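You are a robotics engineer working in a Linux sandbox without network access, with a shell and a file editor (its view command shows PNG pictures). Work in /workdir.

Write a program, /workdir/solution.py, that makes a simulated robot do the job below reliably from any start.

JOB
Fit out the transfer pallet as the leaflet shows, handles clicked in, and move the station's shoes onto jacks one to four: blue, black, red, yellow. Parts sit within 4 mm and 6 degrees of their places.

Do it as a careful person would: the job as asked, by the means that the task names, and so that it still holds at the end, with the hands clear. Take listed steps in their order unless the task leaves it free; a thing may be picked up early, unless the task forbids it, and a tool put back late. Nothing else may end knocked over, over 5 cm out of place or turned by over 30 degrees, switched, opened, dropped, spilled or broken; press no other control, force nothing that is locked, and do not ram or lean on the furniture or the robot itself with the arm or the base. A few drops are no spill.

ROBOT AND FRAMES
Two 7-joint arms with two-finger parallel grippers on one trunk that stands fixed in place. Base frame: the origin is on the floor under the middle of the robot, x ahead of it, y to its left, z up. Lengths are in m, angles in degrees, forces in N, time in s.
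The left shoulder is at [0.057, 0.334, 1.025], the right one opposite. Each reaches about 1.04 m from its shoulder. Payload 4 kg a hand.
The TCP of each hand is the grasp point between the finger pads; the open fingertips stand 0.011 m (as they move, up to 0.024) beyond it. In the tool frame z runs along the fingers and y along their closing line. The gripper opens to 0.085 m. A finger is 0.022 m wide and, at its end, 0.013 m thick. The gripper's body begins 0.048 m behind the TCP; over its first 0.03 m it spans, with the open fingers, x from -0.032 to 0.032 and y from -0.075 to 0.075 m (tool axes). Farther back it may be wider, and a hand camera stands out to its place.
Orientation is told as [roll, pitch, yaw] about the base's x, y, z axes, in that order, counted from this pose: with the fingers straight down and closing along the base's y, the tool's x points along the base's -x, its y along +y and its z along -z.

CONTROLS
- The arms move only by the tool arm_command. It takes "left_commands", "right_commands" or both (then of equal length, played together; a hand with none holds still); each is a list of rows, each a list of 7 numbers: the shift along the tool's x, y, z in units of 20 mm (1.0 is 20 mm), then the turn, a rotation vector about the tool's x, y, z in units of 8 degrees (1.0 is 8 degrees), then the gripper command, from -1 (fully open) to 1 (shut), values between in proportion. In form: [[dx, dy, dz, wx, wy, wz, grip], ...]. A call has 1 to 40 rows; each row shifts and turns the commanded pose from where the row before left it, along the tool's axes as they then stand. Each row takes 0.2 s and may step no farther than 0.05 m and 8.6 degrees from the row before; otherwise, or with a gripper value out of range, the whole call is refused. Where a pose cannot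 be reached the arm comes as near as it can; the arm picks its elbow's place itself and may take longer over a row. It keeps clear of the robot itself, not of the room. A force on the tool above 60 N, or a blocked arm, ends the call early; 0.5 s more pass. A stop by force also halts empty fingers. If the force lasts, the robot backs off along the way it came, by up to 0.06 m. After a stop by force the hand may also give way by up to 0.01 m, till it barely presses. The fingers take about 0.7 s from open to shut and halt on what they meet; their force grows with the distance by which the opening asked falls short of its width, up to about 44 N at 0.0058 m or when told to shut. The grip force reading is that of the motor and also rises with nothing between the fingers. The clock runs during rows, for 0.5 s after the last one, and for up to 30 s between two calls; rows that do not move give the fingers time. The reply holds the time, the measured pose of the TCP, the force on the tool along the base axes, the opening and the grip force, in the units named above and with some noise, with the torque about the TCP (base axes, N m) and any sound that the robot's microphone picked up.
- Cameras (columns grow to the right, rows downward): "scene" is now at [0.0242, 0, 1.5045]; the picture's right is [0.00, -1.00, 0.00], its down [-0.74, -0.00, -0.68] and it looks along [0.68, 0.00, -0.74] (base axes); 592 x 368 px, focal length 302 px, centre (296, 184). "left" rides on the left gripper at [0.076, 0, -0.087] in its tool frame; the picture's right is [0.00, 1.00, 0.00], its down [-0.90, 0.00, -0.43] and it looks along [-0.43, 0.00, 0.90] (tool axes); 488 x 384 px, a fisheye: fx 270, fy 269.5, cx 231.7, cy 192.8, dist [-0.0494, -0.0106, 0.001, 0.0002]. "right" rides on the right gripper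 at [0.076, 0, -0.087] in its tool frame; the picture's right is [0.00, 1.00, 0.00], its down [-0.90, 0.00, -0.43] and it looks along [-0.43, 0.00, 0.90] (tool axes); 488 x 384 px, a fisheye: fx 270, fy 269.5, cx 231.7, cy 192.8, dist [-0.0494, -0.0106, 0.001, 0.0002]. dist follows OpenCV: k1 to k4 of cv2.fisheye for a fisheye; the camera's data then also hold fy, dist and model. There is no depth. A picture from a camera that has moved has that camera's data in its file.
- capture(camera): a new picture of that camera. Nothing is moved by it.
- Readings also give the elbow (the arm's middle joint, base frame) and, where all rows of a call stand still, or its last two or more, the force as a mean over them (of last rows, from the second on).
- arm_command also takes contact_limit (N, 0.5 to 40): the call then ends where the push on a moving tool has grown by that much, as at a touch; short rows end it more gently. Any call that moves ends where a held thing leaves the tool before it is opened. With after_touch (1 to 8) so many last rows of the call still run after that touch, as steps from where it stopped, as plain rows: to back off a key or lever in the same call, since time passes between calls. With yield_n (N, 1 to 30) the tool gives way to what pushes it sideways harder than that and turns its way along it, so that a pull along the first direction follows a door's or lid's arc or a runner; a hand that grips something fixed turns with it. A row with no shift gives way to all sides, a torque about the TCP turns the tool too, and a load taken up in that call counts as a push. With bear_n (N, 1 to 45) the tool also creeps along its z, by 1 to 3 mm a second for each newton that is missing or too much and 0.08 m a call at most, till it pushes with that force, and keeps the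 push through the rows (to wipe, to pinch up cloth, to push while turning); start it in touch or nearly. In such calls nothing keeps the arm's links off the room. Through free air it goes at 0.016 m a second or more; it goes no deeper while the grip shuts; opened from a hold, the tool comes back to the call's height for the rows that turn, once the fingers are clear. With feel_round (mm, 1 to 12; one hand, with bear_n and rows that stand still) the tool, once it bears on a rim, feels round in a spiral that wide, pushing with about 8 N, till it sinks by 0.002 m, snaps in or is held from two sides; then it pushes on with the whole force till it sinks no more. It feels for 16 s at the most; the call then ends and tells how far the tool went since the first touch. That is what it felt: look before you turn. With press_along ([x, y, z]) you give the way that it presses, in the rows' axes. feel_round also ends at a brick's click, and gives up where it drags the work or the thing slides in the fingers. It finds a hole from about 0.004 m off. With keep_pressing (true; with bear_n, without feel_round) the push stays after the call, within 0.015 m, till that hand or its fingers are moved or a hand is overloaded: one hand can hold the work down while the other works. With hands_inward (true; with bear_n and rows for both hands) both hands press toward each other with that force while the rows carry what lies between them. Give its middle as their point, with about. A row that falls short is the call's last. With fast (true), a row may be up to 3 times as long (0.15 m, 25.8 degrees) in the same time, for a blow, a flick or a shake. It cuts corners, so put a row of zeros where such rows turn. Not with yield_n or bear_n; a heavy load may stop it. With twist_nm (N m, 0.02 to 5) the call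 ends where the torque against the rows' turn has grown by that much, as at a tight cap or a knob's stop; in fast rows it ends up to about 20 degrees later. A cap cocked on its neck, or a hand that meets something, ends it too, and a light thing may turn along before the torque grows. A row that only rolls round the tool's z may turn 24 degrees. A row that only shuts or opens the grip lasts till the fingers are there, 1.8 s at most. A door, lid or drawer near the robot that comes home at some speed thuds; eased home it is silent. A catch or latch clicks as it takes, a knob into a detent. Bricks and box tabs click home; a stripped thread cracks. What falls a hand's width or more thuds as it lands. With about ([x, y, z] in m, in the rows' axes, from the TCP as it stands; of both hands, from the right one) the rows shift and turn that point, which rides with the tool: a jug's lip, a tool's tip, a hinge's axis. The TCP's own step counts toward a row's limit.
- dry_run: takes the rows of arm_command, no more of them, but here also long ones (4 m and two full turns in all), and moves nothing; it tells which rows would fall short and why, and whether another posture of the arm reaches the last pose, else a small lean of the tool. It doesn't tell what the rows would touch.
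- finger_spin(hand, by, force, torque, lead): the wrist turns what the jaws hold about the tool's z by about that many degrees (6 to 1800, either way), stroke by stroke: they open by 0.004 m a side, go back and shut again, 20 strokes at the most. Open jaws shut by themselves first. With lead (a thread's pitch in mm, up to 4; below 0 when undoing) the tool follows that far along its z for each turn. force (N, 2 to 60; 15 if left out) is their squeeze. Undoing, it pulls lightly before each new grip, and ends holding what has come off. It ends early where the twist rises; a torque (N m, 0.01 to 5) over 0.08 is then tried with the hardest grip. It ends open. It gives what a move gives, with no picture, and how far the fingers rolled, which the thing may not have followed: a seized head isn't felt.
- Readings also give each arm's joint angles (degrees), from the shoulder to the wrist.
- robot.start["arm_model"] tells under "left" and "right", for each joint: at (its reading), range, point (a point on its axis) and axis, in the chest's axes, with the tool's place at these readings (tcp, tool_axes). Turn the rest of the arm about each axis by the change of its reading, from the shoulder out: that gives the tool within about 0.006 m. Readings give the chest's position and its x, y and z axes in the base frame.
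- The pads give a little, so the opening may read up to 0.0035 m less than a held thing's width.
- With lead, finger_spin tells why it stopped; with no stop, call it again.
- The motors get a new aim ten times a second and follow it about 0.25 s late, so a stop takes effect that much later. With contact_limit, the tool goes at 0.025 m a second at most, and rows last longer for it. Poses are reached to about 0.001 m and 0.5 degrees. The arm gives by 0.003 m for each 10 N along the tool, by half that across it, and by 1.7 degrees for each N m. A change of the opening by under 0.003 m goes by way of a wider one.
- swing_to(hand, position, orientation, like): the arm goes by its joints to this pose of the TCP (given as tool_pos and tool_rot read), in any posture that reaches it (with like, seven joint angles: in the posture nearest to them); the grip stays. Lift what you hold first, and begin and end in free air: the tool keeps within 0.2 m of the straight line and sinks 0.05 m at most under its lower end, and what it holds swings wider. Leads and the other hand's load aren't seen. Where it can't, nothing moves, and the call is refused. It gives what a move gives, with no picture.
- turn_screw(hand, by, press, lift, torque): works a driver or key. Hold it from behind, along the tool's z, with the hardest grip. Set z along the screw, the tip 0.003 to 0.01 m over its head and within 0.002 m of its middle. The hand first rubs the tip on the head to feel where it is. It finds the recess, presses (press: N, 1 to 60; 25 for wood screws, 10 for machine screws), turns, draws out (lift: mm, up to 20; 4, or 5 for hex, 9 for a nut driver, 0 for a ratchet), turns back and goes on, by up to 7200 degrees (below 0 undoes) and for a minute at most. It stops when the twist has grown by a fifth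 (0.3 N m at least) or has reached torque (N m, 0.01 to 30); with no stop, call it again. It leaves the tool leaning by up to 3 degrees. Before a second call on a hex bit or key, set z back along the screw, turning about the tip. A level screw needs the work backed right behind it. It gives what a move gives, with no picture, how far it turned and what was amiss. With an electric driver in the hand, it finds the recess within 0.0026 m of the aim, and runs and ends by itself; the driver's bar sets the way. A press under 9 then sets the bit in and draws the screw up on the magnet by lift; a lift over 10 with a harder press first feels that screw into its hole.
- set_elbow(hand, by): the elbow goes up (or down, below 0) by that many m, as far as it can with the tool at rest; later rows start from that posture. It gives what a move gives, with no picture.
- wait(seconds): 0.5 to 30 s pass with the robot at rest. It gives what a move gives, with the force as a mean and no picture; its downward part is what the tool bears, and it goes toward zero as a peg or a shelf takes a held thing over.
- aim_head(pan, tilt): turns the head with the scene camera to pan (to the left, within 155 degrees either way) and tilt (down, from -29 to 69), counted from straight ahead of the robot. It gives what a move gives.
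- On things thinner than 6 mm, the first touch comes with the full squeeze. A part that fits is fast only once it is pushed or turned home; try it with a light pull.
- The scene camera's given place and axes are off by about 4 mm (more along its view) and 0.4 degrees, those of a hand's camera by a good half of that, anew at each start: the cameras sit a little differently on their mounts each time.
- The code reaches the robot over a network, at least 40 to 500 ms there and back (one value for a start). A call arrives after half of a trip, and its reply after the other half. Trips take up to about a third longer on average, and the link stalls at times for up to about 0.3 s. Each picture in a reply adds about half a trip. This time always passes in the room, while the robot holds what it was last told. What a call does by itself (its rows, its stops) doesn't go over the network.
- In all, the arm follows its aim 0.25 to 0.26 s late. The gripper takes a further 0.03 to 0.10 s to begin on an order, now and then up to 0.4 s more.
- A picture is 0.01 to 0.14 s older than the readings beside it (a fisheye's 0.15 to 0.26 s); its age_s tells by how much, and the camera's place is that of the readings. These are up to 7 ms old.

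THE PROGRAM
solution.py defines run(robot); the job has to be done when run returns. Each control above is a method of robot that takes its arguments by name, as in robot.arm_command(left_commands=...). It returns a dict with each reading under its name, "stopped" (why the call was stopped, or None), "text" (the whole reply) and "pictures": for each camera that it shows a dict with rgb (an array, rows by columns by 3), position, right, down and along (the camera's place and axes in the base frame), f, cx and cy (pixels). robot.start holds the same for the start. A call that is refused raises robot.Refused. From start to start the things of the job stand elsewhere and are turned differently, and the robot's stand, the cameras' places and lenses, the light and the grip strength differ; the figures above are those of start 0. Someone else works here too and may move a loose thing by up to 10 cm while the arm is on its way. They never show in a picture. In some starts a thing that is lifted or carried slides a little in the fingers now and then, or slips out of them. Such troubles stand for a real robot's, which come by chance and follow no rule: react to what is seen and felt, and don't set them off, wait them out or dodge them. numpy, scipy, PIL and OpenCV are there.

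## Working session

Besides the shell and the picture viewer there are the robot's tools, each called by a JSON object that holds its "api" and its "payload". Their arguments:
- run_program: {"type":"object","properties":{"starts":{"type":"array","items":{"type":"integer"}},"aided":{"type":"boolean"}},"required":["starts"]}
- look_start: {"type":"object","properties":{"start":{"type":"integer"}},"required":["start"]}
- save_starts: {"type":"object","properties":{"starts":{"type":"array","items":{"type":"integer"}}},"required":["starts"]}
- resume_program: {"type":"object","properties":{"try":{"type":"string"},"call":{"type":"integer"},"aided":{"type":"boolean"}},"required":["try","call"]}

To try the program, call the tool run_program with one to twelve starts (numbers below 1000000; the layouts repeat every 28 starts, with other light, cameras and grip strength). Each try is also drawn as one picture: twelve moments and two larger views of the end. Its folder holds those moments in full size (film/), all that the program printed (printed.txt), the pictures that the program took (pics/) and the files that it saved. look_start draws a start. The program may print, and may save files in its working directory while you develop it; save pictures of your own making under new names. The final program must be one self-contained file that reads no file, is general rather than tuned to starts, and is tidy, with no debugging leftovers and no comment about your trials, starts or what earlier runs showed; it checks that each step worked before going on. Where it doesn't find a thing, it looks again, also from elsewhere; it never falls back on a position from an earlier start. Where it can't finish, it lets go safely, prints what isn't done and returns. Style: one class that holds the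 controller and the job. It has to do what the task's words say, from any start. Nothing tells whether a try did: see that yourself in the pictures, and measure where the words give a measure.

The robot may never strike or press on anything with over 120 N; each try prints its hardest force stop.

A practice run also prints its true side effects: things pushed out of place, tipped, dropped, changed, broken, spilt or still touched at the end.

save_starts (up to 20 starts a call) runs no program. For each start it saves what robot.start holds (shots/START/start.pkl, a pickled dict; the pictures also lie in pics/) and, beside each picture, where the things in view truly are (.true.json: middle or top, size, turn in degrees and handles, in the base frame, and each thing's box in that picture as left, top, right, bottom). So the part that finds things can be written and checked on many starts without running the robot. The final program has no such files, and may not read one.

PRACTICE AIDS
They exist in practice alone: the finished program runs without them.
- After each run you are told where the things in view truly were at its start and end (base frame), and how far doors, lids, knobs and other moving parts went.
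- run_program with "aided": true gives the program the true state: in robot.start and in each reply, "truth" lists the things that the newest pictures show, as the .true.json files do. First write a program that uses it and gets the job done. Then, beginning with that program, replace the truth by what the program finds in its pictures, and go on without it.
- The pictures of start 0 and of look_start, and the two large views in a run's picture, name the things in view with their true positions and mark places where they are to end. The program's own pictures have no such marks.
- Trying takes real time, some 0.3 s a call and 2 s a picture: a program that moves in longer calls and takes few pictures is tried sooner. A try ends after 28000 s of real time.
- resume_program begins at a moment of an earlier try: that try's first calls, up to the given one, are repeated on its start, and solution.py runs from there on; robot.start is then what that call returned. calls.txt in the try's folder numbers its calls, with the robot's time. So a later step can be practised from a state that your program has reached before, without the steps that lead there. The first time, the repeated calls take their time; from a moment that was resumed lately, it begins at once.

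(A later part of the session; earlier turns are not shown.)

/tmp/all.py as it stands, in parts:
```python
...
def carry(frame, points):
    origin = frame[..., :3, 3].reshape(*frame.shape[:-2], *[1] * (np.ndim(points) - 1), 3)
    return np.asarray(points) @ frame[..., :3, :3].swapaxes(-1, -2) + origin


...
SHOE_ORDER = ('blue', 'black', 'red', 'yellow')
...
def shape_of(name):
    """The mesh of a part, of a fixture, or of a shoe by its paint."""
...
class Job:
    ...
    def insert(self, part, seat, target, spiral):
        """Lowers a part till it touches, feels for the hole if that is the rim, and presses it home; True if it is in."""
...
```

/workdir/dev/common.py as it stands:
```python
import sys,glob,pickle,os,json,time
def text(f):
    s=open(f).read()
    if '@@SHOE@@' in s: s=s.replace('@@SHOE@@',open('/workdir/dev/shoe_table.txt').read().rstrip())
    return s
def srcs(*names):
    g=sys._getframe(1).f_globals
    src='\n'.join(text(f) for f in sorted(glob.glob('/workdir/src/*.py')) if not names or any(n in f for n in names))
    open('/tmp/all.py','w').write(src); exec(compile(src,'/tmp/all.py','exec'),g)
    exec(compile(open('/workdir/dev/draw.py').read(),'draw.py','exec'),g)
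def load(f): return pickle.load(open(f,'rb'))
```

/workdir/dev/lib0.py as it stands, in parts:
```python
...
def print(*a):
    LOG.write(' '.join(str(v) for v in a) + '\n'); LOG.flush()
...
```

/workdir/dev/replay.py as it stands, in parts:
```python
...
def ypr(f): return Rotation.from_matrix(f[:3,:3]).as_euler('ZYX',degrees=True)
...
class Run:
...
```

```bash
cd /workdir; cat dev/sh.sh dev/ov.sh; ls runs/025_start218 runs/025_start218/film; dev/sh.sh 025_start218 138 156 330
```

```text
#!/bin/bash
# sh.sh run from to : log lines between two call numbers
awk -v a=$2 -v b=$3 '{ if (match($0,/#[0-9]+/)) n=substr($0,RSTART+1,RLENGTH-1)+0; else if (match($0,/pic [0-9]+/)) n=substr($0,RSTART+4,RLENGTH-4)+0; if (n>=a && n<=b) print }' /workdir/runs/$1/log.txt | grep -v "refit" | sed 's/^ *//; s/hold vs grip //; s/arm_command ! //' | cut -c1-${4:-150}
#!/bin/bash
# ov.sh run [from to] : overview
awk -v a=${2:-0} -v b=${3:-99999} '{ if (match($0,/#[0-9]+/)) n=substr($0,RSTART+1,RLENGTH-1)+0; if (n>=a && n<=b) print }' /workdir/runs/$1/log.txt | grep -E "fetch|INJECT|FLOOR|SETBACK|search ->|abandon|push|lose |hand_over|set_down|press|VERDICT|END|Error" | sed 's/^ *//; s/ t[0-9]* / /; s/ z \[[^]]*\] y \[[^]]*\]//; s/\[0 0 0\]//; s/ str / s/; s/ cost / c/' | cut -c1-${4:-120}
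runs/025_start218:
calls.txt
film
film.png
log.txt
looks.pkl
pics
printed.txt
solution.py
state0054.z
state0070.z
state0083.z
state0099.z
state0110.z
state0126.z
state0135.z
state0148.z
state0163.z
state0192.z
state0207.z
state0235.z
state0249.z
state0277.z
state0291.z
state0319.z
state0334.z
state0343.z
state0359.z
state0367.z
state0383.z
state0391.z
state0406.z
state0415.z
state0429.z
state0438.z
state0444.z
state0458.z
state0466.z
state0484.z
state0489.z
state0493.z
state0499.z
state0514.z
state0526.z
state0541.z
state0545.z
state0559.z
state0588.z
state0602.z
state0630.z
state0646.z
state0674.z
state0683.z
state0698.z
state0709.z
state0724.z
state0725.z
state0740.z
state0756.z
state0763.z
state0778.z
state0794.z
state0798.z
state0813.z
state0829.z
state0856.z
state0867.z
state0883.z
state0911.z
state0922.z
state0935.z
tracks.pkl

runs/025_start218/film:
00_0s.png
01_90s.png
02_186s.png
03_370s.png
04_539s.png
05_867s.png
06_1080s.png
07_1437s.png
08_1623s.png
09_1964s.png
10_2288s.png
11_2477s.png
track post pic 139 m0.85 l0.98 c1.0 base [0.4 -0.3 3.2][0 0 0] T[-0.4 -0.3 1.2] y-90 t0
follow post pic 143 m0.81 l0.95 c1.0 base [1 1.2 -0.3][0 0 -0.1] T[0.6 1 0.8] y-90 t0
follow post pic 147 m0.70 l0.81 c0.9 base [0.3 -0.2 -1][0 0 -0.2] T[0.9 0.7 -0.1] y-90 t0
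#147 attach -> grip force 37.5 width 35.7 bar 0.55 
#148 t347 lose post [594 -9 774][180 0 0]
SETBACK the post has left the right hand
#148 t347 search post
#150 heard: thud, thud, thud
#152 FLOOR rest
#152 FLOOR post
```

```bash
cd /workdir; cat dev/trace.py; cat dev/replay.py | head -80
```

```text
import pickle, time, base64, zlib, traceback
np.set_printoptions(precision=1, suppress=True, linewidth=220)
LOG = open('log.txt', 'w')
RESUME = None
STOP_AFTER = None
STATES = None
START = None
SETBACKS, MOST_SETBACKS_DEV, FLOOR = [], 18, {}


def log(*a):
    LOG.write(' '.join(str(v) for v in a) + '\n'); LOG.flush()


def ypr(f):
    return Rotation.from_matrix(f[:3, :3]).as_euler('ZYX', degrees=True)


def vec(v, d=1):
    return '[' + ' '.join('%g' % (round(float(x), d) + 0) for x in v) + ']'


def show(f):
    return vec(f[:3, 3] * 1000, 0) + vec(ypr(f), 0)


def delta(a, b, axes=None):
    R = np.eye(3) if axes is None else axes[:3, :3]
    return vec((b - a)[:3, 3] @ R * 1000) + vec(np.degrees(spin_of(b[:3, :3] @ a[:3, :3].T)) @ R)


class Proxy:
    def __init__(s, robot):
        s.r, s.start, s.Refused, s.n, s.t, s.pic, s.truth = robot, robot.start, robot.Refused, 0, 0, None, None

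    def __getattr__(s, name):
        def call(**k):
            s.n += 1
            rep = getattr(s.r, name)(**k)
            s.t = rep.get('t', s.t)
            if name == 'capture':
                s.pic, s.truth = rep['pictures'][k['camera']], rep.get('truth')
                for t in s.truth or []:
                    kind = next((w for w in TELLTALES if w in t['name']), None)
                    if kind and t['centre'][2] < 0.1 and all(np.linalg.norm(np.subtract(t['centre'], c)) > 0.1 for c in FLOOR.setdefault(kind, [])):
                        FLOOR[kind].append(t['centre']); log('  #%d FLOOR' % s.n, kind)
            extra = [l for l in rep['text'].split('\n') if l and not l.startswith(('t:', 'left_', 'right_', 'chest', 'head', 'left joints', 'right joints', 'stops so'))]
            extra = [l for l in extra if 'as much as was asked' not in l]
            if name != 'capture' and extra:
                log('      #%d' % s.n, name, '!', ' / '.join(extra)[:300])
            return rep
        return call


def nameof(shape):
    return next(n for n in ('handle', 'post', 'rest', 'pallet', 'station', 'rack', 'leaflet', 'leather', *SHOE_ORDER) if shape_of(n).corners is shape.corners)


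DEPTH = [0]


def logged(plain, label):
    def tracked(views, shape, start, errors, axes=None):
        DEPTH[0] += 1
        try:
            seen = plain(views, shape, start, errors, axes)
        finally:
            DEPTH[0] -= 1
        if not DEPTH[0]:
            mid = pose(shape.middle)
            log('    ' + label, nameof(shape), 'pic', '+'.join(str(v.number) for v in views), 'm%.2f l%.2f c%.1f' % (seen.match, seen.like, seen.covered),
                'pads' if axes is not None else 'base', delta(start @ mid, seen.frame @ mid, axes), truth_of(nameof(shape), seen.frame @ mid) if axes is None else '')
            for v in views:
                pickle.dump((v.number, nameof(shape), start, errors, axes, seen.frame, [(nameof(t.shape), t.frame) for t in JOB.things() if t.shape.corners is not shape.corners or t.frame is not start]), TRACKS); TRACKS.flush()
        return seen
    return tracked


track, follow = logged(track, 'track'), logged(follow, 'follow')


def truth_of(name, mid):
    T = [t for t in JOB.robot.truth or [] if kind_of(name) in t['name']]
    if not T:
        return ''
    t = min(T, key=lambda t: np.linalg.norm(mid[:3, 3] - t['centre']))
    return 'T%s y%g t%s' % (vec((mid[:3, 3] - t['centre']) * 1000), t['yaw'], t['tilt'])


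TRACKS, LOOKS = open('tracks.pkl', 'wb'), open('looks.pkl', 'wb')


def wrap(name, describe=None, result=None, indent=1):
    plain = getattr(Job, name)

    def method(self, *a, **k):
        if describe:
            log('  ' * indent + '#%d t%.0f' % (self.robot.n, self.robot.t), name, describe(self, *a, **k))
        T = time.time()
        try:
            r = plain(self, *a, **k)
        except RuntimeError as e:
            if indent == 0:
                log('  SETBACK', e)
                SETBACKS.append(e)
                if len(SETBACKS) > MOST_SETBACKS_DEV:
                    raise KeyboardInterrupt
            raise
        if result:
            log('  ' * indent + '#%d' % self.robot.n, name, '->', result(self, r, *a, **k), '(%.0fs)' % (time.time() - T) if time.time() - T > 3 else '')
        return r
    setattr(Job, name, method)


def tooldesc(hand, tool):
    z = tool[:3, 2]
    return 'tilt %.0f az %.0f str %.1f' % (np.degrees(np.arccos(np.clip(-z[2], -1, 1))), np.degrees(np.arctan2(z[1], z[0])), strain(hand, tool))


def gdesc(g):
    return 'at %s z %s y %s w %.0f o %.0f' % (vec(carry(g.frame, (0, 0, fingertip(g.width))) * 1000, 0), vec(g.frame[:3, 2]), vec(g.frame[:3, 1]), g.width * 1000, g.opening * 1000)


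def senddesc(s, r, hand, poses, **k):
    return '%s n%d %s %s F%s w%.1f %s' % (hand, len(poses), 'ok' if r else 'STOP', vec(s.measured(hand)[:3, 3] * 1000, 1), vec(s.force(hand)), s.width(hand) * 1000, k.get('contact_limit', ''))


def snapshot(s):
    state = {k: v for k, v in vars(s).items() if k not in ('robot', 'reply', 'parts', 'fixtures')}
    state['parts'] = [{k: (getattr(v, 'warp', None) if k == 'seeming' else v) for k, v in vars(p).items() if k != 'shape'} for p in s.parts]
    state['fixtures'] = {n: {k: v for k, v in vars(f).items() if k != 'shape'} for n, f in s.fixtures.items()}
    state['inland'] = s.inland.astype(np.float16)
    state['n'] = s.robot.n
    open('state%04d.z' % s.robot.n, 'wb').write(zlib.compress(pickle.dumps(state)))


step0, look0 = Job.step, Job.look


def step(s):
    for p in s.parts:
        if DROP and p.frame is None and 0 < p.searches < MOST_SEARCHES and len(FLOOR.get(p.kind, [])) > sum(q.searches >= MOST_SEARCHES for q in s.lost(p.kind)):
            p.searches = MOST_SEARCHES
    snapshot(s)
    if STOP_AFTER and s.robot.n > STOP_AFTER:
        raise KeyboardInterrupt
    return step0(s)


def look(s, camera):
    v = look0(s, camera)
    v.number = s.robot.n
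    pickle.dump((v.number, {k: x for k, x in s.robot.pic.items() if k != 'rgb'}, camera, v.frame, v.gain, dict(s.aim), {h: s.width(h) for h in HANDS},
                 {h: s.reply[h + '_elbow'] for h in HANDS}, [(nameof(t.shape), t.frame) for t in s.things()], s.robot.truth, s.bench), LOOKS); LOOKS.flush()
    return v


Job.step, Job.look = step, look
VERBOSE = False
send0 = Job.send


DROP = 0
LUCK = np.random.default_rng()


def send(s, hand, poses, **k):
    if s.load(hand) and len(poses) > 9 and not k and np.ptp(poses[:, :2, 3], axis=0).max() > 0.08 and LUCK.random() < DROP * (2 if s.load(hand).kind == 'shoe' else 1):
        cut = LUCK.integers(2, len(poses) - 1)
        send0(s, hand, poses[:cut])
        log('  #%d INJECT' % s.robot.n, show(s.load(hand).frame))
        rows = [[0] * 6 + [max(-1, 1 - 2 * (s.width(hand) + 0.014) / WIDEST)]] * 3 + [[0] * 6 + [1]] * 2
        s.take(s.robot.arm_command(**{hand + '_commands': rows}))
        s.feel_load(hand)
        poses = poses[cut:]
    r = send0(s, hand, poses, **k)
    if VERBOSE or not r:
        log('      #%d' % s.robot.n, senddesc(s, r, hand, poses, **k))
    return r


Job.send = send
wrap('unwind', lambda s, hand: '%s %s' % (hand, s.reply[hand + '_joint angles']), lambda s, r, hand: s.reply[hand + '_joint angles'], 2)
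wrap('sight_load', None, lambda s, r, p: 'hold vs grip ' + delta(inverse(p.grip) @ pose(p.shape.middle), p.hold @ pose(p.shape.middle)) + ' ' + truth_of(p.name, p.frame @ pose(p.shape.middle)) + ' UNSURE' * bool(p.unsure), 2)
wrap('survey', lambda s: '', lambda s, r: '\n' + '\n'.join('     %s %s' % (nameof(t.shape), show(t.frame)) for t in s.things()), 0)
wrap('fetch', lambda s, p, plan: '%s %s cost %.1f ' % (p.name, show(p.frame), plan.cost) + ('%s %s %s' % (plan.hand, gdesc(plan.grip), tooldesc(plan.hand, p.frame @ plan.grip.frame)) if np.isfinite(plan.cost) else ''), None, 0)
wrap('deliver', lambda s, p: p.name, None, 0)
wrap('search', lambda s, p: p.name, lambda s, r, p: ' '.join(q.name for q in s.parts if q.frame is None) + '| ' + (show(p.frame) if p.frame is not None else ''), 0)
wrap('check', lambda s: '', None, 0)
wrap('hand_over', lambda s, p, plan: 'cost %.1f %s' % (plan.cost, gdesc(plan.taking)))
wrap('set_down', lambda s, p, plan: 'cost %.1f %s %s %s' % (plan.cost, plan.target.base, show(plan.target.frame), tooldesc(p.hand, plan.target.frame @ inverse(p.hold))))
wrap('insert', None, lambda s, r, p, seat, *a: '%s %s' % (r, delta(seat, p.frame)), 2)
wrap('lose', lambda s, p: '%s %s' % (p.name, show(p.frame) if p.frame is not None else ''), None, 2)
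wrap('abandon', lambda s, p: p.name)
wrap('inspect', lambda s, p: p.name)
wrap('measure_load', None, lambda s, r, p: '%s hold vs grip %s %s bar %.2f' % (r, delta(inverse(p.grip) @ pose(p.shape.middle), p.hold @ pose(p.shape.middle)), truth_of(p.name, p.frame @ pose(p.shape.middle)), p.bar), 2)
wrap('press', lambda s, p: p.name, lambda s, r, p: p.clicked, 0)
wrap('push', lambda s, p, plan: '%s %s cost %.1f at %s %s %s' % (p.name, vec(plan.way * 1000, 0), plan.cost, vec(carry(plan.tool, (0, 0, 0.025)) * 1000, 0), plan.hand, tooldesc(plan.hand, plan.tool)))
wrap('attach', None, lambda s, r, hand, p, g: 'grip force %s width %.1f bar %.2f' % (s.reply[hand + '_grasp_force'], s.width(hand) * 1000, p.bar), 2)
refit0 = Job.refit


def refit(s, views, name, errors):
    before = s.fixtures[name].frame
    r = refit0(s, views, name, errors)
    log('    refit', name, r, delta(before, s.fixtures[name].frame))
    return r


Job.refit = refit


def verdict(j):
    if not j.robot.truth:
        return
    T = j.robot.capture(camera='scene')['truth']
    y0 = round(j.fixtures['pallet'].frame[1, 3] / 0.05 - 0.1) * 0.05 + 0.005
    out = []
    for name, place in PLACES:
        mid = np.array([0.76, y0, 0.764]) + carry(place, shape_of(name).middle)
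        own = [t for t in T if kind_of(name) in t['name']]
        if own:
            t = min(own, key=lambda t: np.linalg.norm(mid - t['centre']))
            d, yaw = np.linalg.norm(mid - t['centre']) * 1000, t['yaw'] % 90
            out.append('%s %.0f/%.0f/%s%s' % (name[:3], d, min(yaw, 90 - yaw), t['tilt'], '!' * bool(d > 4 or min(yaw, 90 - yaw) > 5 or t['tilt'] > 5)))
    log('VERDICT', ' '.join(out))


def run(robot):
    global JOB, RESUME, START
    if STATES:
        small = cv2.resize(robot.start['pictures']['scene']['rgb'], (12, 8), interpolation=cv2.INTER_AREA).astype(float)
        _, START, RESUME = min(STATES, key=lambda s: np.abs(small - s[0]).sum())
    proxy = Proxy(robot)
    if 'left_tool_pos' not in robot.start:
        proxy.start = proxy.wait(seconds=0.5)
    JOB = j = Job(proxy)
    if RESUME:
        state = pickle.loads(zlib.decompress(base64.b64decode(RESUME)))
        for p, q in zip(j.parts, state.pop('parts')):
            vars(p).update(q)
            p.seeming = SimpleNamespace(**{**vars(p.shape), 'warp': p.seeming}) if np.shape(p.seeming)[1:] == (3,) else p.shape
        j.fixtures = {n: SimpleNamespace(shape=shape_of(n), **f) for n, f in state.pop('fixtures').items()}
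        j.robot.n += state.pop('n')
        vars(j).update(state)
        j.inland = j.inland.astype(np.float32)
        if STATES:
            j.robot.n, j.aim = 0, {h: j.measured(h) for h in HANDS}
    T = time.time()
    try:
        globals().get('experiment', Job.run)(j)
    except KeyboardInterrupt:
        pass
    except Exception:
        log(traceback.format_exc())
        raise
    try:
        verdict(j)
    except Exception:
        log(traceback.format_exc())
    log('END calls %d t %.0f real %.0f cpu %.0f' % (j.robot.n, j.robot.t, time.time() - T, time.process_time()))
import sys; sys.path.insert(0,'/workdir/dev')
from common import *
srcs()
from PIL import Image
def loadall(f):
    out=[]
    with open(f,'rb') as h:
        while True:
            try: out.append(pickle.load(h))
            except EOFError: return out
def ypr(f): return Rotation.from_matrix(f[:3,:3]).as_euler('ZYX',degrees=True)
def delta(a,b,axes=None):
    R=np.eye(3) if axes is None else axes[:3,:3]
    return np.r_[(b-a)[:3,3]@R*1000,np.degrees(spin_of(b[:3,:3]@a[:3,:3].T))@R]
class Run:
    def __init__(s,d):
        s.d=d if os.path.exists(d) else sorted(glob.glob('/workdir/runs/%s*'%d))[0]; L=loadall(s.d+'/looks.pkl'); s.looks={l[0]:l for l in L}
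        byplace={}
        for f in sorted(glob.glob(s.d+'/pics/*.png'),key=lambda f:int(os.path.basename(f).split('_')[0])):
            byplace.setdefault(os.path.basename(f).split('_')[1][:-4],[]).append(int(os.path.basename(f).split('_')[0]))
        s.pics,off={},2
        for n,l in s.looks.items() if byplace else ():
            k=min(byplace[l[2]],key=lambda k:abs(k-n-off)+1000*(k==0)) if s.pics or n<100 else [k for k in byplace[l[2]] if k][0]
            off=k-n; s.pics[n]='%s/pics/%03d_%s.png'%(s.d,k,l[2])
        s.tracks={t[0]:t for t in loadall(s.d+'/tracks.pkl')}
    def view(s,n,things=None):
        _,p,cam,frame,gain,aim,width,elbows,T,truth,bench=s.looks[n]
        v=develop(dict(p,rgb=np.array(Image.open(s.pics[n]).convert('RGB'))),gain); v.camera,v.frame,v.hands,v.number,v.truth,v.aim,v.width,v.picture=cam,frame,[],n,truth,aim,width,p
        for h,tool in aim.items():
            e=np.array(elbows[h]); v.hands+=[(hand_shape(round(width[h]/MM)),tool),limb(shoulder(h),e),limb(e,backed(tool,WRIST)[:3,3])]
        v.things=[SimpleNamespace(name=a,shape=shape_of(a),frame=f) for a,f in (T if things is None else things)]; v.bench=bench
        return expect(v,v.things)
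    def track(s,n):
        _,name,start,errors,axes,result,T=s.tracks[n]; return s.view(n,T),shape_of(name),start,errors,axes,result
    def state(s,n):
        import zlib; return pickle.loads(zlib.decompress(open(s.d+'/state%04d.z'%n,'rb').read()))
def hand_outline(v,im,k):
    h=v.camera
    for f,half in zip(*hand_blocks(round(v.width[h]/MM))):
        if f[2,3]<-0.06: continue
        P=project(v,carry(v.aim[h]@f,np.array(list(product((-1,1),repeat=3)))*half))
        for a in range(8):
            for b in (1,2,4):
                if a&b: cv2.line(im,tuple(((P[a]+.5)*k-.5).astype(int)),tuple(((P[a-b]+.5)*k-.5).astype(int)),(255,80,80),1)
if __name__=='__main__':
    r=Run(sys.argv[1]); ims=[]
    for n in sys.argv[2:]:
        n=int(n)
        if n in r.tracks:
            v,shape,start,errors,axes,result=r.track(n); im=draw(v,shape,result,k=1.36,full=True)
        else:
            v=r.view(n); im=None
            for t in v.things: im=draw(v,t.shape,t.frame,k=1.36,full=True,im=im)
        cv2.putText(im,str(n),(10,25),0,0.8,(255,255,0),2); ims.append(im)
    save(sheet(ims))
```

```bash
cd /workdir; sed -n 135,156p runs/025_start218/calls.txt | cut -c1-300; dev/ov.sh 025_start218 120 160 200; python3 dev/replay.py 025_start218 143 147
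```

```text
135 318.5 s capture
136 330.7 s arm_command
137 331.8 s arm_command
138 333.1 s wait
139 333.3 s capture
140 334.9 s arm_command
141 338.5 s arm_command
142 339.8 s wait
143 340.0 s capture
144 341.2 s arm_command
145 342.8 s arm_command
146 344.1 s wait
147 344.4 s capture
148 346.6 s arm_command
149 350.5 s arm_command
150 352.3 s arm_command
151 353.5 s wait
152 353.8 s capture
153 357.6 s arm_command
154 358.9 s wait
155 359.1 s capture
156 361.6 s arm_command
#126 set_down c0.8 pallet [818 -213 750][180 0 0] tilt 30 az -0 s0.2
#135 fetch post [592 -10 742][180 0 0] c2.0 right at [3 0 37] w 35 o 60 tilt 15 az 180 s1.4
#148 lose post [594 -9 774][180 0 0]
SETBACK the post has left the right hand
#152 FLOOR rest
#152 FLOOR post
```

View /workdir/view/a.png

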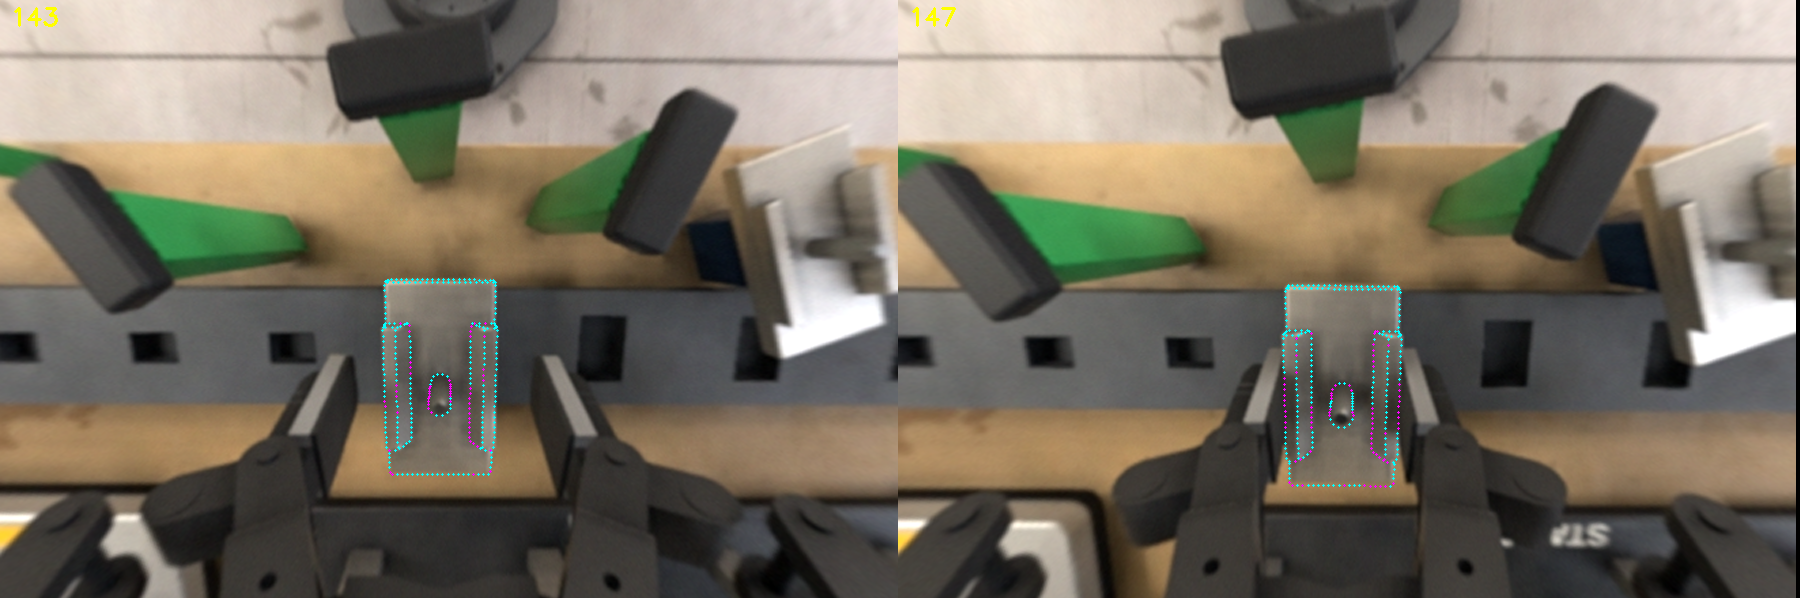

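```bash
cd /workdir; cat src/45_grips.py; cat src/20_models.py | sed -n 1,143p
```

```text
# ---------------------------------------------------------------- grips

# Where a part may be pinched: a point (mm), the axis along which the fingers close, and a cost for that place.
SITES = {
    'handle': [((0, 0, 53.5), 'y', 0), ((-22, 0, 53.5), 'y', 1), ((22, 0, 53.5), 'y', 1),
               ((-18, 0, 53.5), 'z', 0.3), ((18, 0, 53.5), 'z', 0.3), ((-40, 0, 20), 'x', 1.5), ((40, 0, 20), 'x', 1.5)],
    'post': [((0, 0, 47), 'y', 0), ((0, 0, 44.5), 'x', 0.6), ((0, 0, 18), 'y', 0.3), ((0, 0, 18), 'x', 0.4)],
    'rest': [((0, 0, 84), 'x', 0), ((0, 0, 92), 'y', 0.2), ((0, 0, 62), 'x', 0.2), ((0, 0, 62), 'y', 0.2),
             ((0, 0, 25), 'x', 0.4), ((0, 0, 25), 'y', 0.4)],
    'shoe': [*(((x, 0, 65), closing, 0.6 * (closing == 'aslant')) for x in (-6, -18, -30) for closing in ('waist', 'aslant')),
             ((-92, 0, 73), 'y', 0), ((-14, 0, 14), 'y', 1.0), ((-96, 2, 68), 'z', 0)]}
CLOSING = {'x': turn('z', 90), 'y': np.eye(3), 'z': turn('x', 90), 'waist': turn('z', 3.5), 'aslant': turn('ZX', 3.5, 7)}
SHOE_SAG = ((-120, -95, -75, -58, -46, -34, -26, -18, -8, 10),      # the x (mm) at which the pads touch a shoe, and the cost of
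            (6.0, 4.0, 3.5, 6.0, 1.0, 0.0, 0.0, 0.5, 2.5, 6.0))     # the sagging or squeezing out that comes of it
DEPTHS = ((18, 0), (10, 0.1), (3, 0.5), (-3, 1.0))      # fingertips beyond the site (mm), and the cost of so shallow a grip
SLACKS = ((0.026, 0), (0.016, 0.2), (0.010, 0.6), (0.006, 0.7))     # opening beyond the part's width, and the cost of so little
APPROACH = 0.07
DETOUR, HAND_OVER, LAST_RESORT = 3.0, 3.5, 40.0        # what it costs to set a part down, to pass it on, and to see no way on
FIELD_CORNER, FIELD_CELL, FIELD_SIZE = np.array([-0.092, 0.0, -0.40], np.float32), 0.002, (114, 56, 230)


@lru_cache(maxsize=None)
def hand_field(opening):
    """Distances (mm) from the space that the hand sweeps on its way in, over a grid on one side of the tool frame.
    They count less toward the wrist, whose place is less exact than that of the fingers."""
    grid = FIELD_CORNER + np.moveaxis(np.indices(FIELD_SIZE, np.float32), 0, -1) * np.float32(FIELD_CELL)
    field = np.full(FIELD_SIZE, 25, np.float32)
    for frame, half in zip(*hand_blocks(opening)):
        extent = np.abs(frame[:3, :3]) @ half + 0.045
        low, high = (((frame[:3, 3] + side * extent - FIELD_CORNER) / FIELD_CELL).astype(int).clip(0) for side in (-1, 1))
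        near = tuple(map(slice, low, high + 1))
        outside = np.maximum(np.abs(carry(inverse(frame), grid[near])) - half, 0)
        field[near] = np.minimum(field[near], np.linalg.norm(outside, axis=-1) / MM - 20 * ramp(grid[near][..., 2], -0.07, -0.28))
    cells = 2 * round(APPROACH / FIELD_CELL / 2)
    field = minimum_filter1d(field, cells + 1, axis=2, mode='nearest', origin=-cells // 2)
    field[:, :, 0] = 25
    return field.clip(0).round().astype(np.uint8)


def whole(opening):
    """An opening in mm, rounded to one of a few steps."""
    return np.minimum(4 * np.round(np.asarray(opening) / MM / 4), WIDEST / MM).astype(int)


def room(tools, openings, points):
    """For each tool pose and opening, the least distance (m) between the points and the hand on its way in."""
    gaps = np.zeros(len(tools))
    for k, (frame, opening) in enumerate(zip(inverse(tools).astype(np.float32), whole(openings))):
        local = carry(frame, points)
        local[:, 1] = np.abs(local[:, 1])
        cells = ((local - FIELD_CORNER) / np.float32(FIELD_CELL) + 0.5).astype(np.int32)
        gaps[k] = hand_field(opening).take(np.ravel_multi_index(cells.T, FIELD_SIZE, mode='clip')).min(initial=25) * MM
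    return gaps


def intrusion(shape, frames, points):
    """For each pose of a part, how deep (m) the deepest of some points lies in it."""
    local = carry(inverse(frames), points)
    boxed = (np.abs(local - shape.middle) < np.ptp(shape.vertices, axis=0) / 2).all(axis=-1)
    nearest, depths = shape.tree.query(local[boxed])[1], np.zeros(boxed.shape)
    depths[boxed] = ((shape.skin[nearest] - local[boxed]) * shape.skin_normals[nearest]).sum(axis=1)
    return depths.max(axis=-1, initial=0)


def pinched(shape, tips):
    """Width and middle of what lies between the pads when the fingertips are at a pose, and how much of it (square mm)
    lies flat on a pad; none counts if the two contacts are so far aslant that it would twist out."""
    points, facing = carry(inverse(tips), shape.skin), shape.skin_normals @ tips[:3, 1]
    between = (np.abs(points[:, 0]) < 0.011) & (points[:, 2] < 0) & (points[:, 2] > -0.036) & (np.abs(points[:, 1]) < 0.042)
    if between.sum() < 6:
        return 0.0, np.zeros(3), 0
    low, high = points[between, 1].min(), points[between, 1].max()
    one, other = between & (points[:, 1] < low + 0.002), between & (points[:, 1] > high - 0.002)
    opposed = np.linalg.norm(points[one, None, ::2] - points[other, ::2], axis=2).min() < 0.003 + 0.25 * (high - low)
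    middle = (points[one].mean(axis=0) + points[other].mean(axis=0)) / 2 * (1, 0, 1) + (0, (high + low) / 2, 0)
    return high - low, middle, opposed * min((facing[one] < -0.88).sum(), (facing[other] > 0.88).sum()) * shape.grain ** 2


def rough_sites(kind, shape):
    """Places all over a part, for when it lies so that none of the usual ones is free."""
    points = [shape.skin[np.linalg.norm(shape.skin - seed, axis=1) < 0.025].mean(axis=0) for seed in shape.skin[thinned(shape.skin, 14)]]
    closings = [*(CLOSING[axis] for axis in 'xyz'), *(turn('x', roll) for roll in (30, 60, 120, 150) if kind == 'shoe')]
    return [(point, closing, np.linalg.norm(point - shape.skin.mean(axis=0)) / 0.025) for point, closing in product(points, closings)]


@lru_cache(maxsize=None)
def grips_of(kind, rough=False):
    """All ways to hold a part: the tool's pose in the part's frame, the width held, and a cost."""
    shape = shape_of('leather' if kind == 'shoe' else kind)
    sites = [(np.multiply(point, MM), CLOSING[axis], cost) for point, axis, cost in SITES[kind]]
    sites += rough_sites(kind, shape) if rough else []
    angles, skews = (range(0, 360, 24), (0, -12, 12)) if rough else (range(0, 360, 10 if kind == 'shoe' else 15), (0,))
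    frames, widths, costs = [], [], []
    for (point, closing, cost), angle, skew, (depth, shallow) in product(sites, angles, skews, DEPTHS[rough:]):
        tips = pose(point, closing @ turn('YX', angle, skew)) @ pose((0, 0, depth * MM))
        if point[0] < -0.06 and abs(tips[0, 2]) > 0.72:       # taken end on, a shoe's tapering toe squeezes out
            continue
        width, middle, touching = pinched(shape, tips)
        tool = tips @ pose((0, middle[1], -fingertip(width)))
        if kind == 'shoe':
            cost += np.interp(carry(tips, middle)[0] / MM, *SHOE_SAG) + 1.5 * ramp(abs(tips[0, 2]), 0.5, 0.15) + (depth < 0)
        if touching > 20 and width < 0.072 and room(tool[None], [width + 0.012], shape.skin)[0] >= 0.003:
            frames += [tool, tool @ pose(rotation=turn('z', 180))]
            widths += [width] * 2
            costs += [cost + shallow + abs(skew) / 5 + 0.8 * ramp(touching, 160, 20)] * 2
    return SimpleNamespace(frames=np.array(frames), widths=np.array(widths), costs=np.array(costs), margin=0.002 if rough else 0.004)


def rate(grips, frame, obstacles, bench, wanted=True, release=False):
    """What it costs each hand to grip a part that rests at a pose, or to release it there, and the best opening for each grip."""
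    tools, margin = frame @ grips.frames, min(grips.margin, 0.002) if release else grips.margin
    costs = np.array([strain(hand, tools) for hand in HANDS]) + 0.25 * (np.degrees(np.arccos(-tools[:, 2, 2].clip(-1, 1))) / 45) ** 2
    usable = np.flatnonzero((np.isfinite(costs) & wanted).any(axis=0))
    lowest = np.array([carry(tools[k], hand_shape(whole(grips.widths[k]).item()).skin)[:, 2].min() for k in usable]) - bench
    usable, lowest = usable[lowest > grips.margin - 0.003], lowest[lowest > grips.margin - 0.003]
    obstacles = obstacles[np.linalg.norm(obstacles - frame[:3, 3], axis=1) < 0.32]
    crowding, openings = np.full(len(tools), np.inf), np.zeros(len(tools))
    for slack, price in SLACKS[:3 + release]:
        todo = crowding[usable] > price + 0.1
        opening = whole(grips.widths[usable[todo]] + slack) * MM
        gaps = room(tools[usable[todo]], opening, obstacles)
        cost = np.where(gaps >= margin, price + 3 * ramp(gaps, 0.014, 0.002) ** 2 + 0.5 * ramp(lowest[todo], 0.005, 0), np.inf)
        better = cost < crowding[usable[todo]]
        crowding[usable[todo][better]], openings[usable[todo][better]] = cost[better], opening[better]
    return costs + crowding, openings


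def alike(frames, frame, distance=0.012, degrees=20):
    return ((np.linalg.norm(frames[..., :3, 3] - frame[:3, 3], axis=-1) < distance)
            & ((frames[..., :3, :3] * frame[:3, :3]).sum(axis=(-1, -2)) > 1 + 2 * np.cos(np.radians(degrees))))


def varied(grips, costs, count=70):
    """Indices of the cheapest grips, leaving out those much like a cheaper one."""
    left, chosen = np.argsort(costs)[:np.isfinite(costs).sum()], []
    while len(left) and len(chosen) < count:
        chosen.append(left[0])
        left = left[~alike(grips.frames[left], grips.frames[left[0]])]
    return np.array(chosen, int)


def reaching_over(hand, tools):
    """How awkward tool poses are for an arm that has to keep to its own side of the other."""
    own_side = -SIDE[hand] * tools[..., 1, 2]
    return np.where(own_side > 0.15, strain(hand, tools) + 2 * ramp(own_side, 0.6, 0.15) + 4 * ramp(tools[..., 2, 2], -0.3, 0.5), np.inf)


def meetings(giver, spots, spot_costs, given, given_costs, taken, taken_costs):
    """For some of the giving hand's grips, the cheapest way to pass a part on at one of some poses: what that and the other
    hand's grip cost, both grips' indices and the pose."""
    def gaps(moving, some, standing, one):
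        skin = carry(standing.frames[one], hand_shape(whole(standing.widths[one]).item()).skin)
        return room(moving.frames[some], moving.widths[some] + SLACKS[0][0], skin)

    gives, takes = varied(given, given_costs), varied(taken, taken_costs)
    if len(gives) and len(takes):
        gap = np.minimum([gaps(taken, takes, given, g) for g in gives], np.transpose([gaps(given, gives, taken, t) for t in takes]))
        pairs = np.where(gap > 0.005 + given.margin, 3 * ramp(gap, 0.025, 0.008), np.inf) + taken_costs[takes]
        tools = spots @ taken.frames[takes, None]
        taking = (reaching_over(OTHER[giver], tools) + reaching_over(OTHER[giver], shifted(backed(tools, APPROACH), UP * 0.02))) / 2
        for g, costs, giving in zip(gives, pairs, reaching_over(giver, spots @ given.frames[gives, None])):
            totals = costs[:, None] + (HAND_OVER + spot_costs + 0.5 * giving) + 0.5 * taking
            t, spot = np.unravel_index(totals.argmin(), totals.shape)
            yield totals[t, spot], g, takes[t], spots[spot]

# ---------------------------------------------------------------- the things

BENCH_HEIGHT = 0.74                     # m; nominal, until it has been measured
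BAYS = (132, 44, -44, -132)             # y of jacks one to four on the pallet and on the station
POST_X, REST_X, HANDLE_Y, LEG_X = 58, -58, 197, 40
PALLET_HEIGHT, RACK_HEIGHT, STATION_HEIGHT = 24, 18, 6
SOCKET_DEPTH, STATION_SINK, PLATE_TOP, BAR_HEIGHT = 14, 10.5, 49, 53.5
SHOE_ORDER = ('blue', 'black', 'red', 'yellow')

# A lasted shoe, sole up, from toe to heel, with its origin at the thimble's mouth. For each section: x, then
# (y, z) of the insole's edge, the feather edge, the widest place, the flank, the collar and the top's edge on
# one side, and y of the same six on the other side.
SHOE_SECTIONS = np.array([
@@SHOE@@])


def shoe_solids(colour):
    rings = []
    for x, *rest in SHOE_SECTIONS:
        outer, heights, inner = rest[:12:2], rest[1:12:2], rest[12:]
        ring = list(zip(inner[::-1], heights[::-1])) + list(zip(outer, heights))
        rings.append([(x, y, z) for y, z in ring])
    crown = ['mint' if x > -47 else colour for x in SHOE_SECTIONS[:-1, 0]]
    sole = ['white' if -140 < x < 20 else 'grey' for x in SHOE_SECTIONS[:-1, 0]]
    paint = [[top, colour, colour, colour, 'grey', middle, 'grey', colour, colour, colour, top, top]
             for top, middle in zip(crown, sole)]
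    thimble = [(corners[::-1], black) for corners, black in mark(circle(7.5), -0.1, 'black')]
    return [loft(rings, paint), thimble]


def post_solids(x=0.0, y=0.0, z=0.0):
    """A jack post; the origin of each small part is the middle of its foot."""
    solids = [prism(rectangle(27.5, 17.5, x, y), z, z + 41, 'navy'), prism(rectangle(67.4, 35.2, x, y), z + 41, z + 48.6, 'mirror', 'steel'),
              loft([level(circle(across, x, y), z + up) for across, up in ((6.5, 48.6), (6.5, 65.3), (3.2, 67.3))], 'mirror')]
    for side in (-1, 1):
        solids.append(loft([level(rectangle(41, 7.6, x, y + side * 13.7), z + 48.65),
                            level(rectangle(41, 3.8, x, y + side * 15.6), z + 55)], 'mirror', 'steel'))
    return solids


def rest_solids():
    return [prism(rectangle(11.3, 17.5), 0, 89, 'green'), pillow(12, 30, 89, 97, 2.3, 'slate')]


def handle_solids():
    return [pillow(96, 14, 46, 61, 3.5, 'orange')] + [prism(circle(10, x), 0, 46, 'mirror') for x in (-LEG_X, LEG_X)]


def pallet_solids():
    """Its origin is the middle of its top."""
    holes = [rectangle(29, 20, POST_X, y) for y in BAYS] + [rectangle(13, 19, REST_X, y) for y in BAYS]
    holes += [circle(11, x, y) for x in (-LEG_X, LEG_X) for y in (-HANDLE_Y, HANDLE_Y)]
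    slab = prism(rectangle(183.6, 430), -PALLET_HEIGHT, 0, 'paper', 'steel')
    return [slab, mark(rectangle(10.4, 340, -82.5), 0.05, 'yellow'), *(mark(hole, 0.05, 'slate') for hole in holes)]


def station_solids():
    """Its origin is on its plate, between the jacks and the toe rests."""
    solids = [prism(rectangle(178, 343, 7.5), -STATION_HEIGHT, 0, 'slate')]
    for y in BAYS:
        solids += post_solids(POST_X, y, -STATION_SINK)
        solids += [prism(rectangle(11.3, 17.5, REST_X, y), 0, 89 - STATION_SINK, 'mirror'),
                   prism(rectangle(11, 29, REST_X, y), 89 - STATION_SINK, 96.5 - STATION_SINK, 'slate')]
    return solids


def rack_solids():
    """Its origin is the middle of its top."""
    return [prism(rectangle(50, 783), -RACK_HEIGHT, 0, 'slate')]


def leaflet_solids():
    """A tent card; its origin is the middle of its front foot."""
    return [loft([[(-6, y, 0), (148, y, 262), (250, y, 0)] for y in (-211, 211)], 'paper')]


@lru_cache(maxsize=None)
def shape_of(name):
    """The mesh of a part, of a fixture, or of a shoe by its paint."""
    if name in PAINTS:
        return mesh(*shoe_solids(name), grain=4.0)
    solids, grain = {'handle': (handle_solids, 3), 'post': (post_solids, 3), 'rest': (rest_solids, 3), 'pallet': (pallet_solids, 6),
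                     'station': (station_solids, 5), 'rack': (rack_solids, 7), 'leaflet': (leaflet_solids, 11)}[name]
    return mesh(*solids(), grain=grain)


# ---------------------------------------------------------------- the hands

CAMERA = pose((0.076, 0.0, -0.087), turn('YZ', -25.5, 90))
WIDEST = 0.085


def fingertip(width):
    """How far the fingertips stand beyond the TCP at an opening."""
    return (np.sqrt(57.1 ** 2 - (width / MM / 2 - 5) ** 2) - 32) * MM


@lru_cache(maxsize=None)
def hand_blocks(opening):
    """The hand at an opening (whole mm) as boxes in the tool frame: their frames and half sizes, pads first."""
    half, tip = opening / 2, fingertip(opening * MM) / MM
    joint = np.array([half + 7.8, tip - 44.7])
    knuckle, root, drive = joint + (17.9, -6.3), np.array([12.7, -76.7]), np.array([30.6, -83.2])
    swing = np.arctan2(37.6, 43.0) - np.arctan2(*(joint - root))
    elbow = drive + turn('z', np.degrees(swing))[:2, :2] @ (31.5, -3.8)
    bars = [((half + 3.5, tip - 34), (half + 3.5, tip - 3.5), 3.5, 11), ((half + 8.5, tip - 8), (half + 15, tip - 38), 4.5, 7.5),
            (joint, knuckle, 6, 8), (root, joint, 6.5, 19.5), (elbow, elbow + (6, 47), 7, 14), (drive, elbow, 7, 9)]
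    blocks = []
    for (start, end, thick, wide), side in product(bars, (1, -1)):
        start, end = np.multiply(start, (side, 1)), np.multiply(end, (side, 1))
        lean = -np.degrees(np.arctan2(*(end - start)))
        blocks.append((pose(np.r_[0, (start + end) / 2] * MM, turn('x', lean)),
                       (wide, thick, np.linalg.norm(end - start) / 2 + thick)))
    blocks += [(pose((0, 0, -0.075)), (30, 36, 16)), (pose((0, 0, -0.118)), (39, 41, 27)),
               (pose((0, 0, -0.240)), (47, 47, 95)), (pose((0.056, 0, -0.152)), (19, 48, 17)),
               (CAMERA @ pose((0, 0, -0.017)), (20, 20, 16)), (pose((0.052, 0, -0.116)), (22, 14, 12))]
    return np.array([frame for frame, _ in blocks]), np.array([size for _, size in blocks]) * MM


def boxes(frames, halves, paint):
    """The triangles of some boxes, and points spread over their faces."""
    cube = np.array([corners for corners, _ in prism(rectangle(2, 2), -1, 1, paint)])
    corners, skin = [], []
    for frame, half in zip(frames, halves):
        lattice = np.array(list(product(*(np.linspace(-1, 1, 2 + int(size / 0.009)) for size in half))))
        corners += [carry(frame, cube * half)]
        skin += [carry(frame, lattice[np.abs(lattice).max(axis=1) == 1] * half)]
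    corners = np.concatenate(corners)
    return SimpleNamespace(corners=corners, paints=np.full(len(corners), PAINTS.index(paint)), skin=np.concatenate(skin))


@lru_cache(maxsize=None)
def hand_shape(opening):
    return boxes(*hand_blocks(opening), 'black')


def limb(start, end):
    """A link of an arm as a shape and its pose."""
    along = unit(end - start)
    across = unit(np.cross(along, (1, 2, 3)))
    return (boxes([pose()], [(0.055, 0.055, np.linalg.norm(end - start) / 2 + 0.05)], 'paper'),
            pose((start + end) / 2, np.c_[across, np.cross(along, across), along]))
```

```bash
cd /workdir; dev/sh.sh 025_start218 738 780 260; cat runs/025_start218/printed.txt
```

```text
#740 search -> post rest| [848 -57 839][4 -17 -110] (131s)
#740 t1964 fetch yellow [817 44 783][-2 1 -1] cost 3.7 left at [-25 -1 56] z [0.5 0 -0.9] y [0.1 -1 0] w 43 o 68 tilt 29 az -1 str 0.1
track yellow pic 745 m0.84 l0.91 c0.8 base [0.2 0 3.9][-1.1 -0.4 -1.1] T[0.4 1.3 3.1] y177 t3
follow yellow pic 749 m0.72 l0.70 c0.5 base [-0.1 -1 0.1][-0.9 -0.7 0.1] T[0.4 0.3 3.2] y177 t3
follow yellow pic 753 m0.62 l0.63 c0.5 base [-0.2 -1 0.2][-0.2 -0.1 0.1] T[0.2 -0.7 3.5] y177 t3
#753 attach -> grip force 37.0 width 44.2 bar 0.50 
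follow yellow pic 756 m0.67 l0.64 c0.5 pads [0.5 0.5 1.7][-0.8 1.4 -0.6] 
#756 sight_load -> [-0.4 0.9 0.9][-0.4 1.3 -1.4] T[0.2 -0.1 2.8] y178 t4 
#756 t2022 deliver yellow
#756 t2022 set_down cost 3.4 station [817 129 784][0 0 0] tilt 29 az 4 str 0.0
#757 stopped in row 7 (left hand): the arm was blocked; the commanded pose is now the measured one
#757 left n11 STOP [778.5 46.6 871.5] F[3.3 -2.6 -1.7] w42.6 
#757 t2026 unwind left [19.8, 58.6, -14.2, 49.8, 26.5, 52.3, -37.4]
#758 stopped in row 8 (left hand): the arm was blocked; the commanded pose is now the measured one
#758 left n8 STOP [777.7 45.3 874.2] F[4.7 -2.8 -3.8] w42.3 
#759 unwind -> [30.7, 63.0, 21.9, 37.2, -13.4, 64.9, -18.9] (4s)
#760 stopped in row 9 (left hand): the force on the tool passed its limit at 65 N (the readings are from after the stop); the commanded pose is now the measured one
#760 left n11 STOP [775.9 47.7 876.9] F[2.1 -5 -0.7] w41.6 
#760 t2034 unwind left [32.4, 57.2, 23.2, 51.8, -17.7, 51.2, -13.4]
#761 stopped in row 7 (left hand): the arm was blocked; the commanded pose is now the measured one
#761 left n7 STOP [777.2 47.4 880.6] F[4.1 -2.7 -6] w41.6 
#762 unwind -> [30.0, 62.8, 22.4, 36.0, -15.1, 66.8, -16.1] 
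#763 stopped in row 11 (left hand): the held thing left the tool; the commanded pose is now the measured one
#763 t2040 lose yellow [835 146 889][1 -4 -2]
SETBACK the yellow has left the left hand
#763 t2040 search yellow
#778 t2062 lose black [848 -57 839][4 -17 -110]
#778 search -> post rest| [819 41 792][-6 -3 -4] (131s)
#778 t2062 fetch yellow [819 41 792][-6 -3 -4] cost 7.5 right at [-16 -1 63] z [0.6 0 -0.8] y [0.1 -1 0] w 42 o 68 tilt 43 az -8 str 0.2
Setback: the post has left the right hand
Setback: the rest has shifted
Setback: the post has shifted
Setback: the post has shifted
Setback: the right hand did not shut on the post
Setback: the post is not where it was
Setback: the black has left the right hand
Setback: the yellow has left the left hand
Not done: post at -132 mm from the middle; rest at -132 mm from the middle; yellow at -132 mm from the middle
```

```bash
cd /workdir; python3 dev/replay.py 025_start218 745 753 756; dev/ov.sh 025_start218 660 800 200; python3 - <<'E'
import sys; sys.path.insert(0,'dev')
from replay import *
r=Run('025_start218')
for n in (745,756,767):
    if n in r.looks:
        print(n,{h:np.round(f[:3,3],3) for h,f in r.looks[n][5].items()})
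        for t in r.looks[n][9]: 
            if 'shoe' in t['name']: print('   ',t['name'],t['centre'],t['yaw'],t['tilt'])
        for a,f in r.looks[n][8]:
            if a in SHOE_ORDER: print('  est',a,np.round(carry(f,shape_of(a).middle),3),ypr(f).round())
E
```

```text
#674 set_down c0.6 pallet [702 -214 749][-180 0 0] tilt 15 az -90 s0.4
#683 fetch blue [818 129 784] c3.0 right at [-16 -1 63] w 42 o 68 tilt 40 az 4 s0.5
#698 set_down c0.6 pallet [819 -214 799] tilt 36 az -1 s0.5
#709 fetch black [819 -47 784] c1.1 right at [-28 -1 62] w 43 o 68 tilt 30 az 4 s0.0
#724 set_down c0.2 pallet [818 -302 799] tilt 29 az 2 s0.0
#725 lose black [819 -125 882][1 -1 1]
SETBACK the black has left the right hand
#740 search -> post rest| [848 -57 839][4 -17 -110] (131s)
#740 fetch yellow [817 44 783][-2 1 -1] c3.7 left at [-25 -1 56] w 43 o 68 tilt 29 az -1 s0.1
#756 set_down c3.4 station [817 129 784] tilt 29 az 4 s0.0
#763 lose yellow [835 146 889][1 -4 -2]
SETBACK the yellow has left the left hand
#778 lose black [848 -57 839][4 -17 -110]
#778 search -> post rest| [819 41 792][-6 -3 -4] (131s)
#778 fetch yellow [819 41 792][-6 -3 -4] c7.5 right at [-16 -1 63] w 42 o 68 tilt 43 az -8 s0.2
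#794 abandon yellow
#796 lose yellow [989 -534 752][-4 -10 -4]
745 {'left': array([0.75, 0.04, 0.92]), 'right': array([ 0.5 , -0.62,  1.02])}
    small lasted shoe [0.759, 0.364, 0.765] 15.0 78
    small lasted shoe [0.759, -0.211, 0.841] 179.0 0
    small lasted shoe [0.759, 0.047, 0.828] 177.0 3
    small lasted shoe [0.795, -0.021, 0.807] -176.0 110
  est blue [ 0.76 -0.21  0.84] [0. 0. 0.]
  est black [ 0.8  -0.02  0.81] [   4.  -17. -110.]
  est red [0.76 0.36 0.77] [-164.    4.   78.]
  est yellow [0.76 0.05 0.83] [-2.  1. -1.]
756 {'left': array([0.78, 0.04, 0.86]), 'right': array([ 0.5 , -0.62,  1.02])}
    small lasted shoe [0.759, 0.364, 0.765] 15.0 78
    small lasted shoe [0.759, -0.211, 0.841] 179.0 0
    small lasted shoe [0.759, 0.048, 0.828] 178.0 4
    small lasted shoe [0.795, -0.021, 0.807] -175.0 113
  est blue [ 0.76 -0.21  0.84] [0. 0. 0.]
  est black [ 0.8  -0.02  0.81] [   4.  -17. -110.]
  est red [0.76 0.36 0.77] [-164.    4.   78.]
  est yellow [0.76 0.05 0.83] [-3.  1. -3.]
767 {'left': array([0.73, 0.13, 0.9 ]), 'right': array([ 0.5 , -0.62,  1.02])}
    small lasted shoe [0.759, 0.364, 0.765] 15.0 78
    small lasted shoe [0.759, -0.211, 0.841] 179.0 0
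    small lasted shoe [0.758, 0.052, 0.829] 174.0 6
    small lasted shoe [0.8, -0.018, 0.806] -179.0 128
  est blue [ 0.76 -0.21  0.84] [0. 0. 0.]
  est black [ 0.8  -0.02  0.81] [   4.  -17. -110.]
  est red [0.76 0.36 0.77] [-164.    4.   78.]
```

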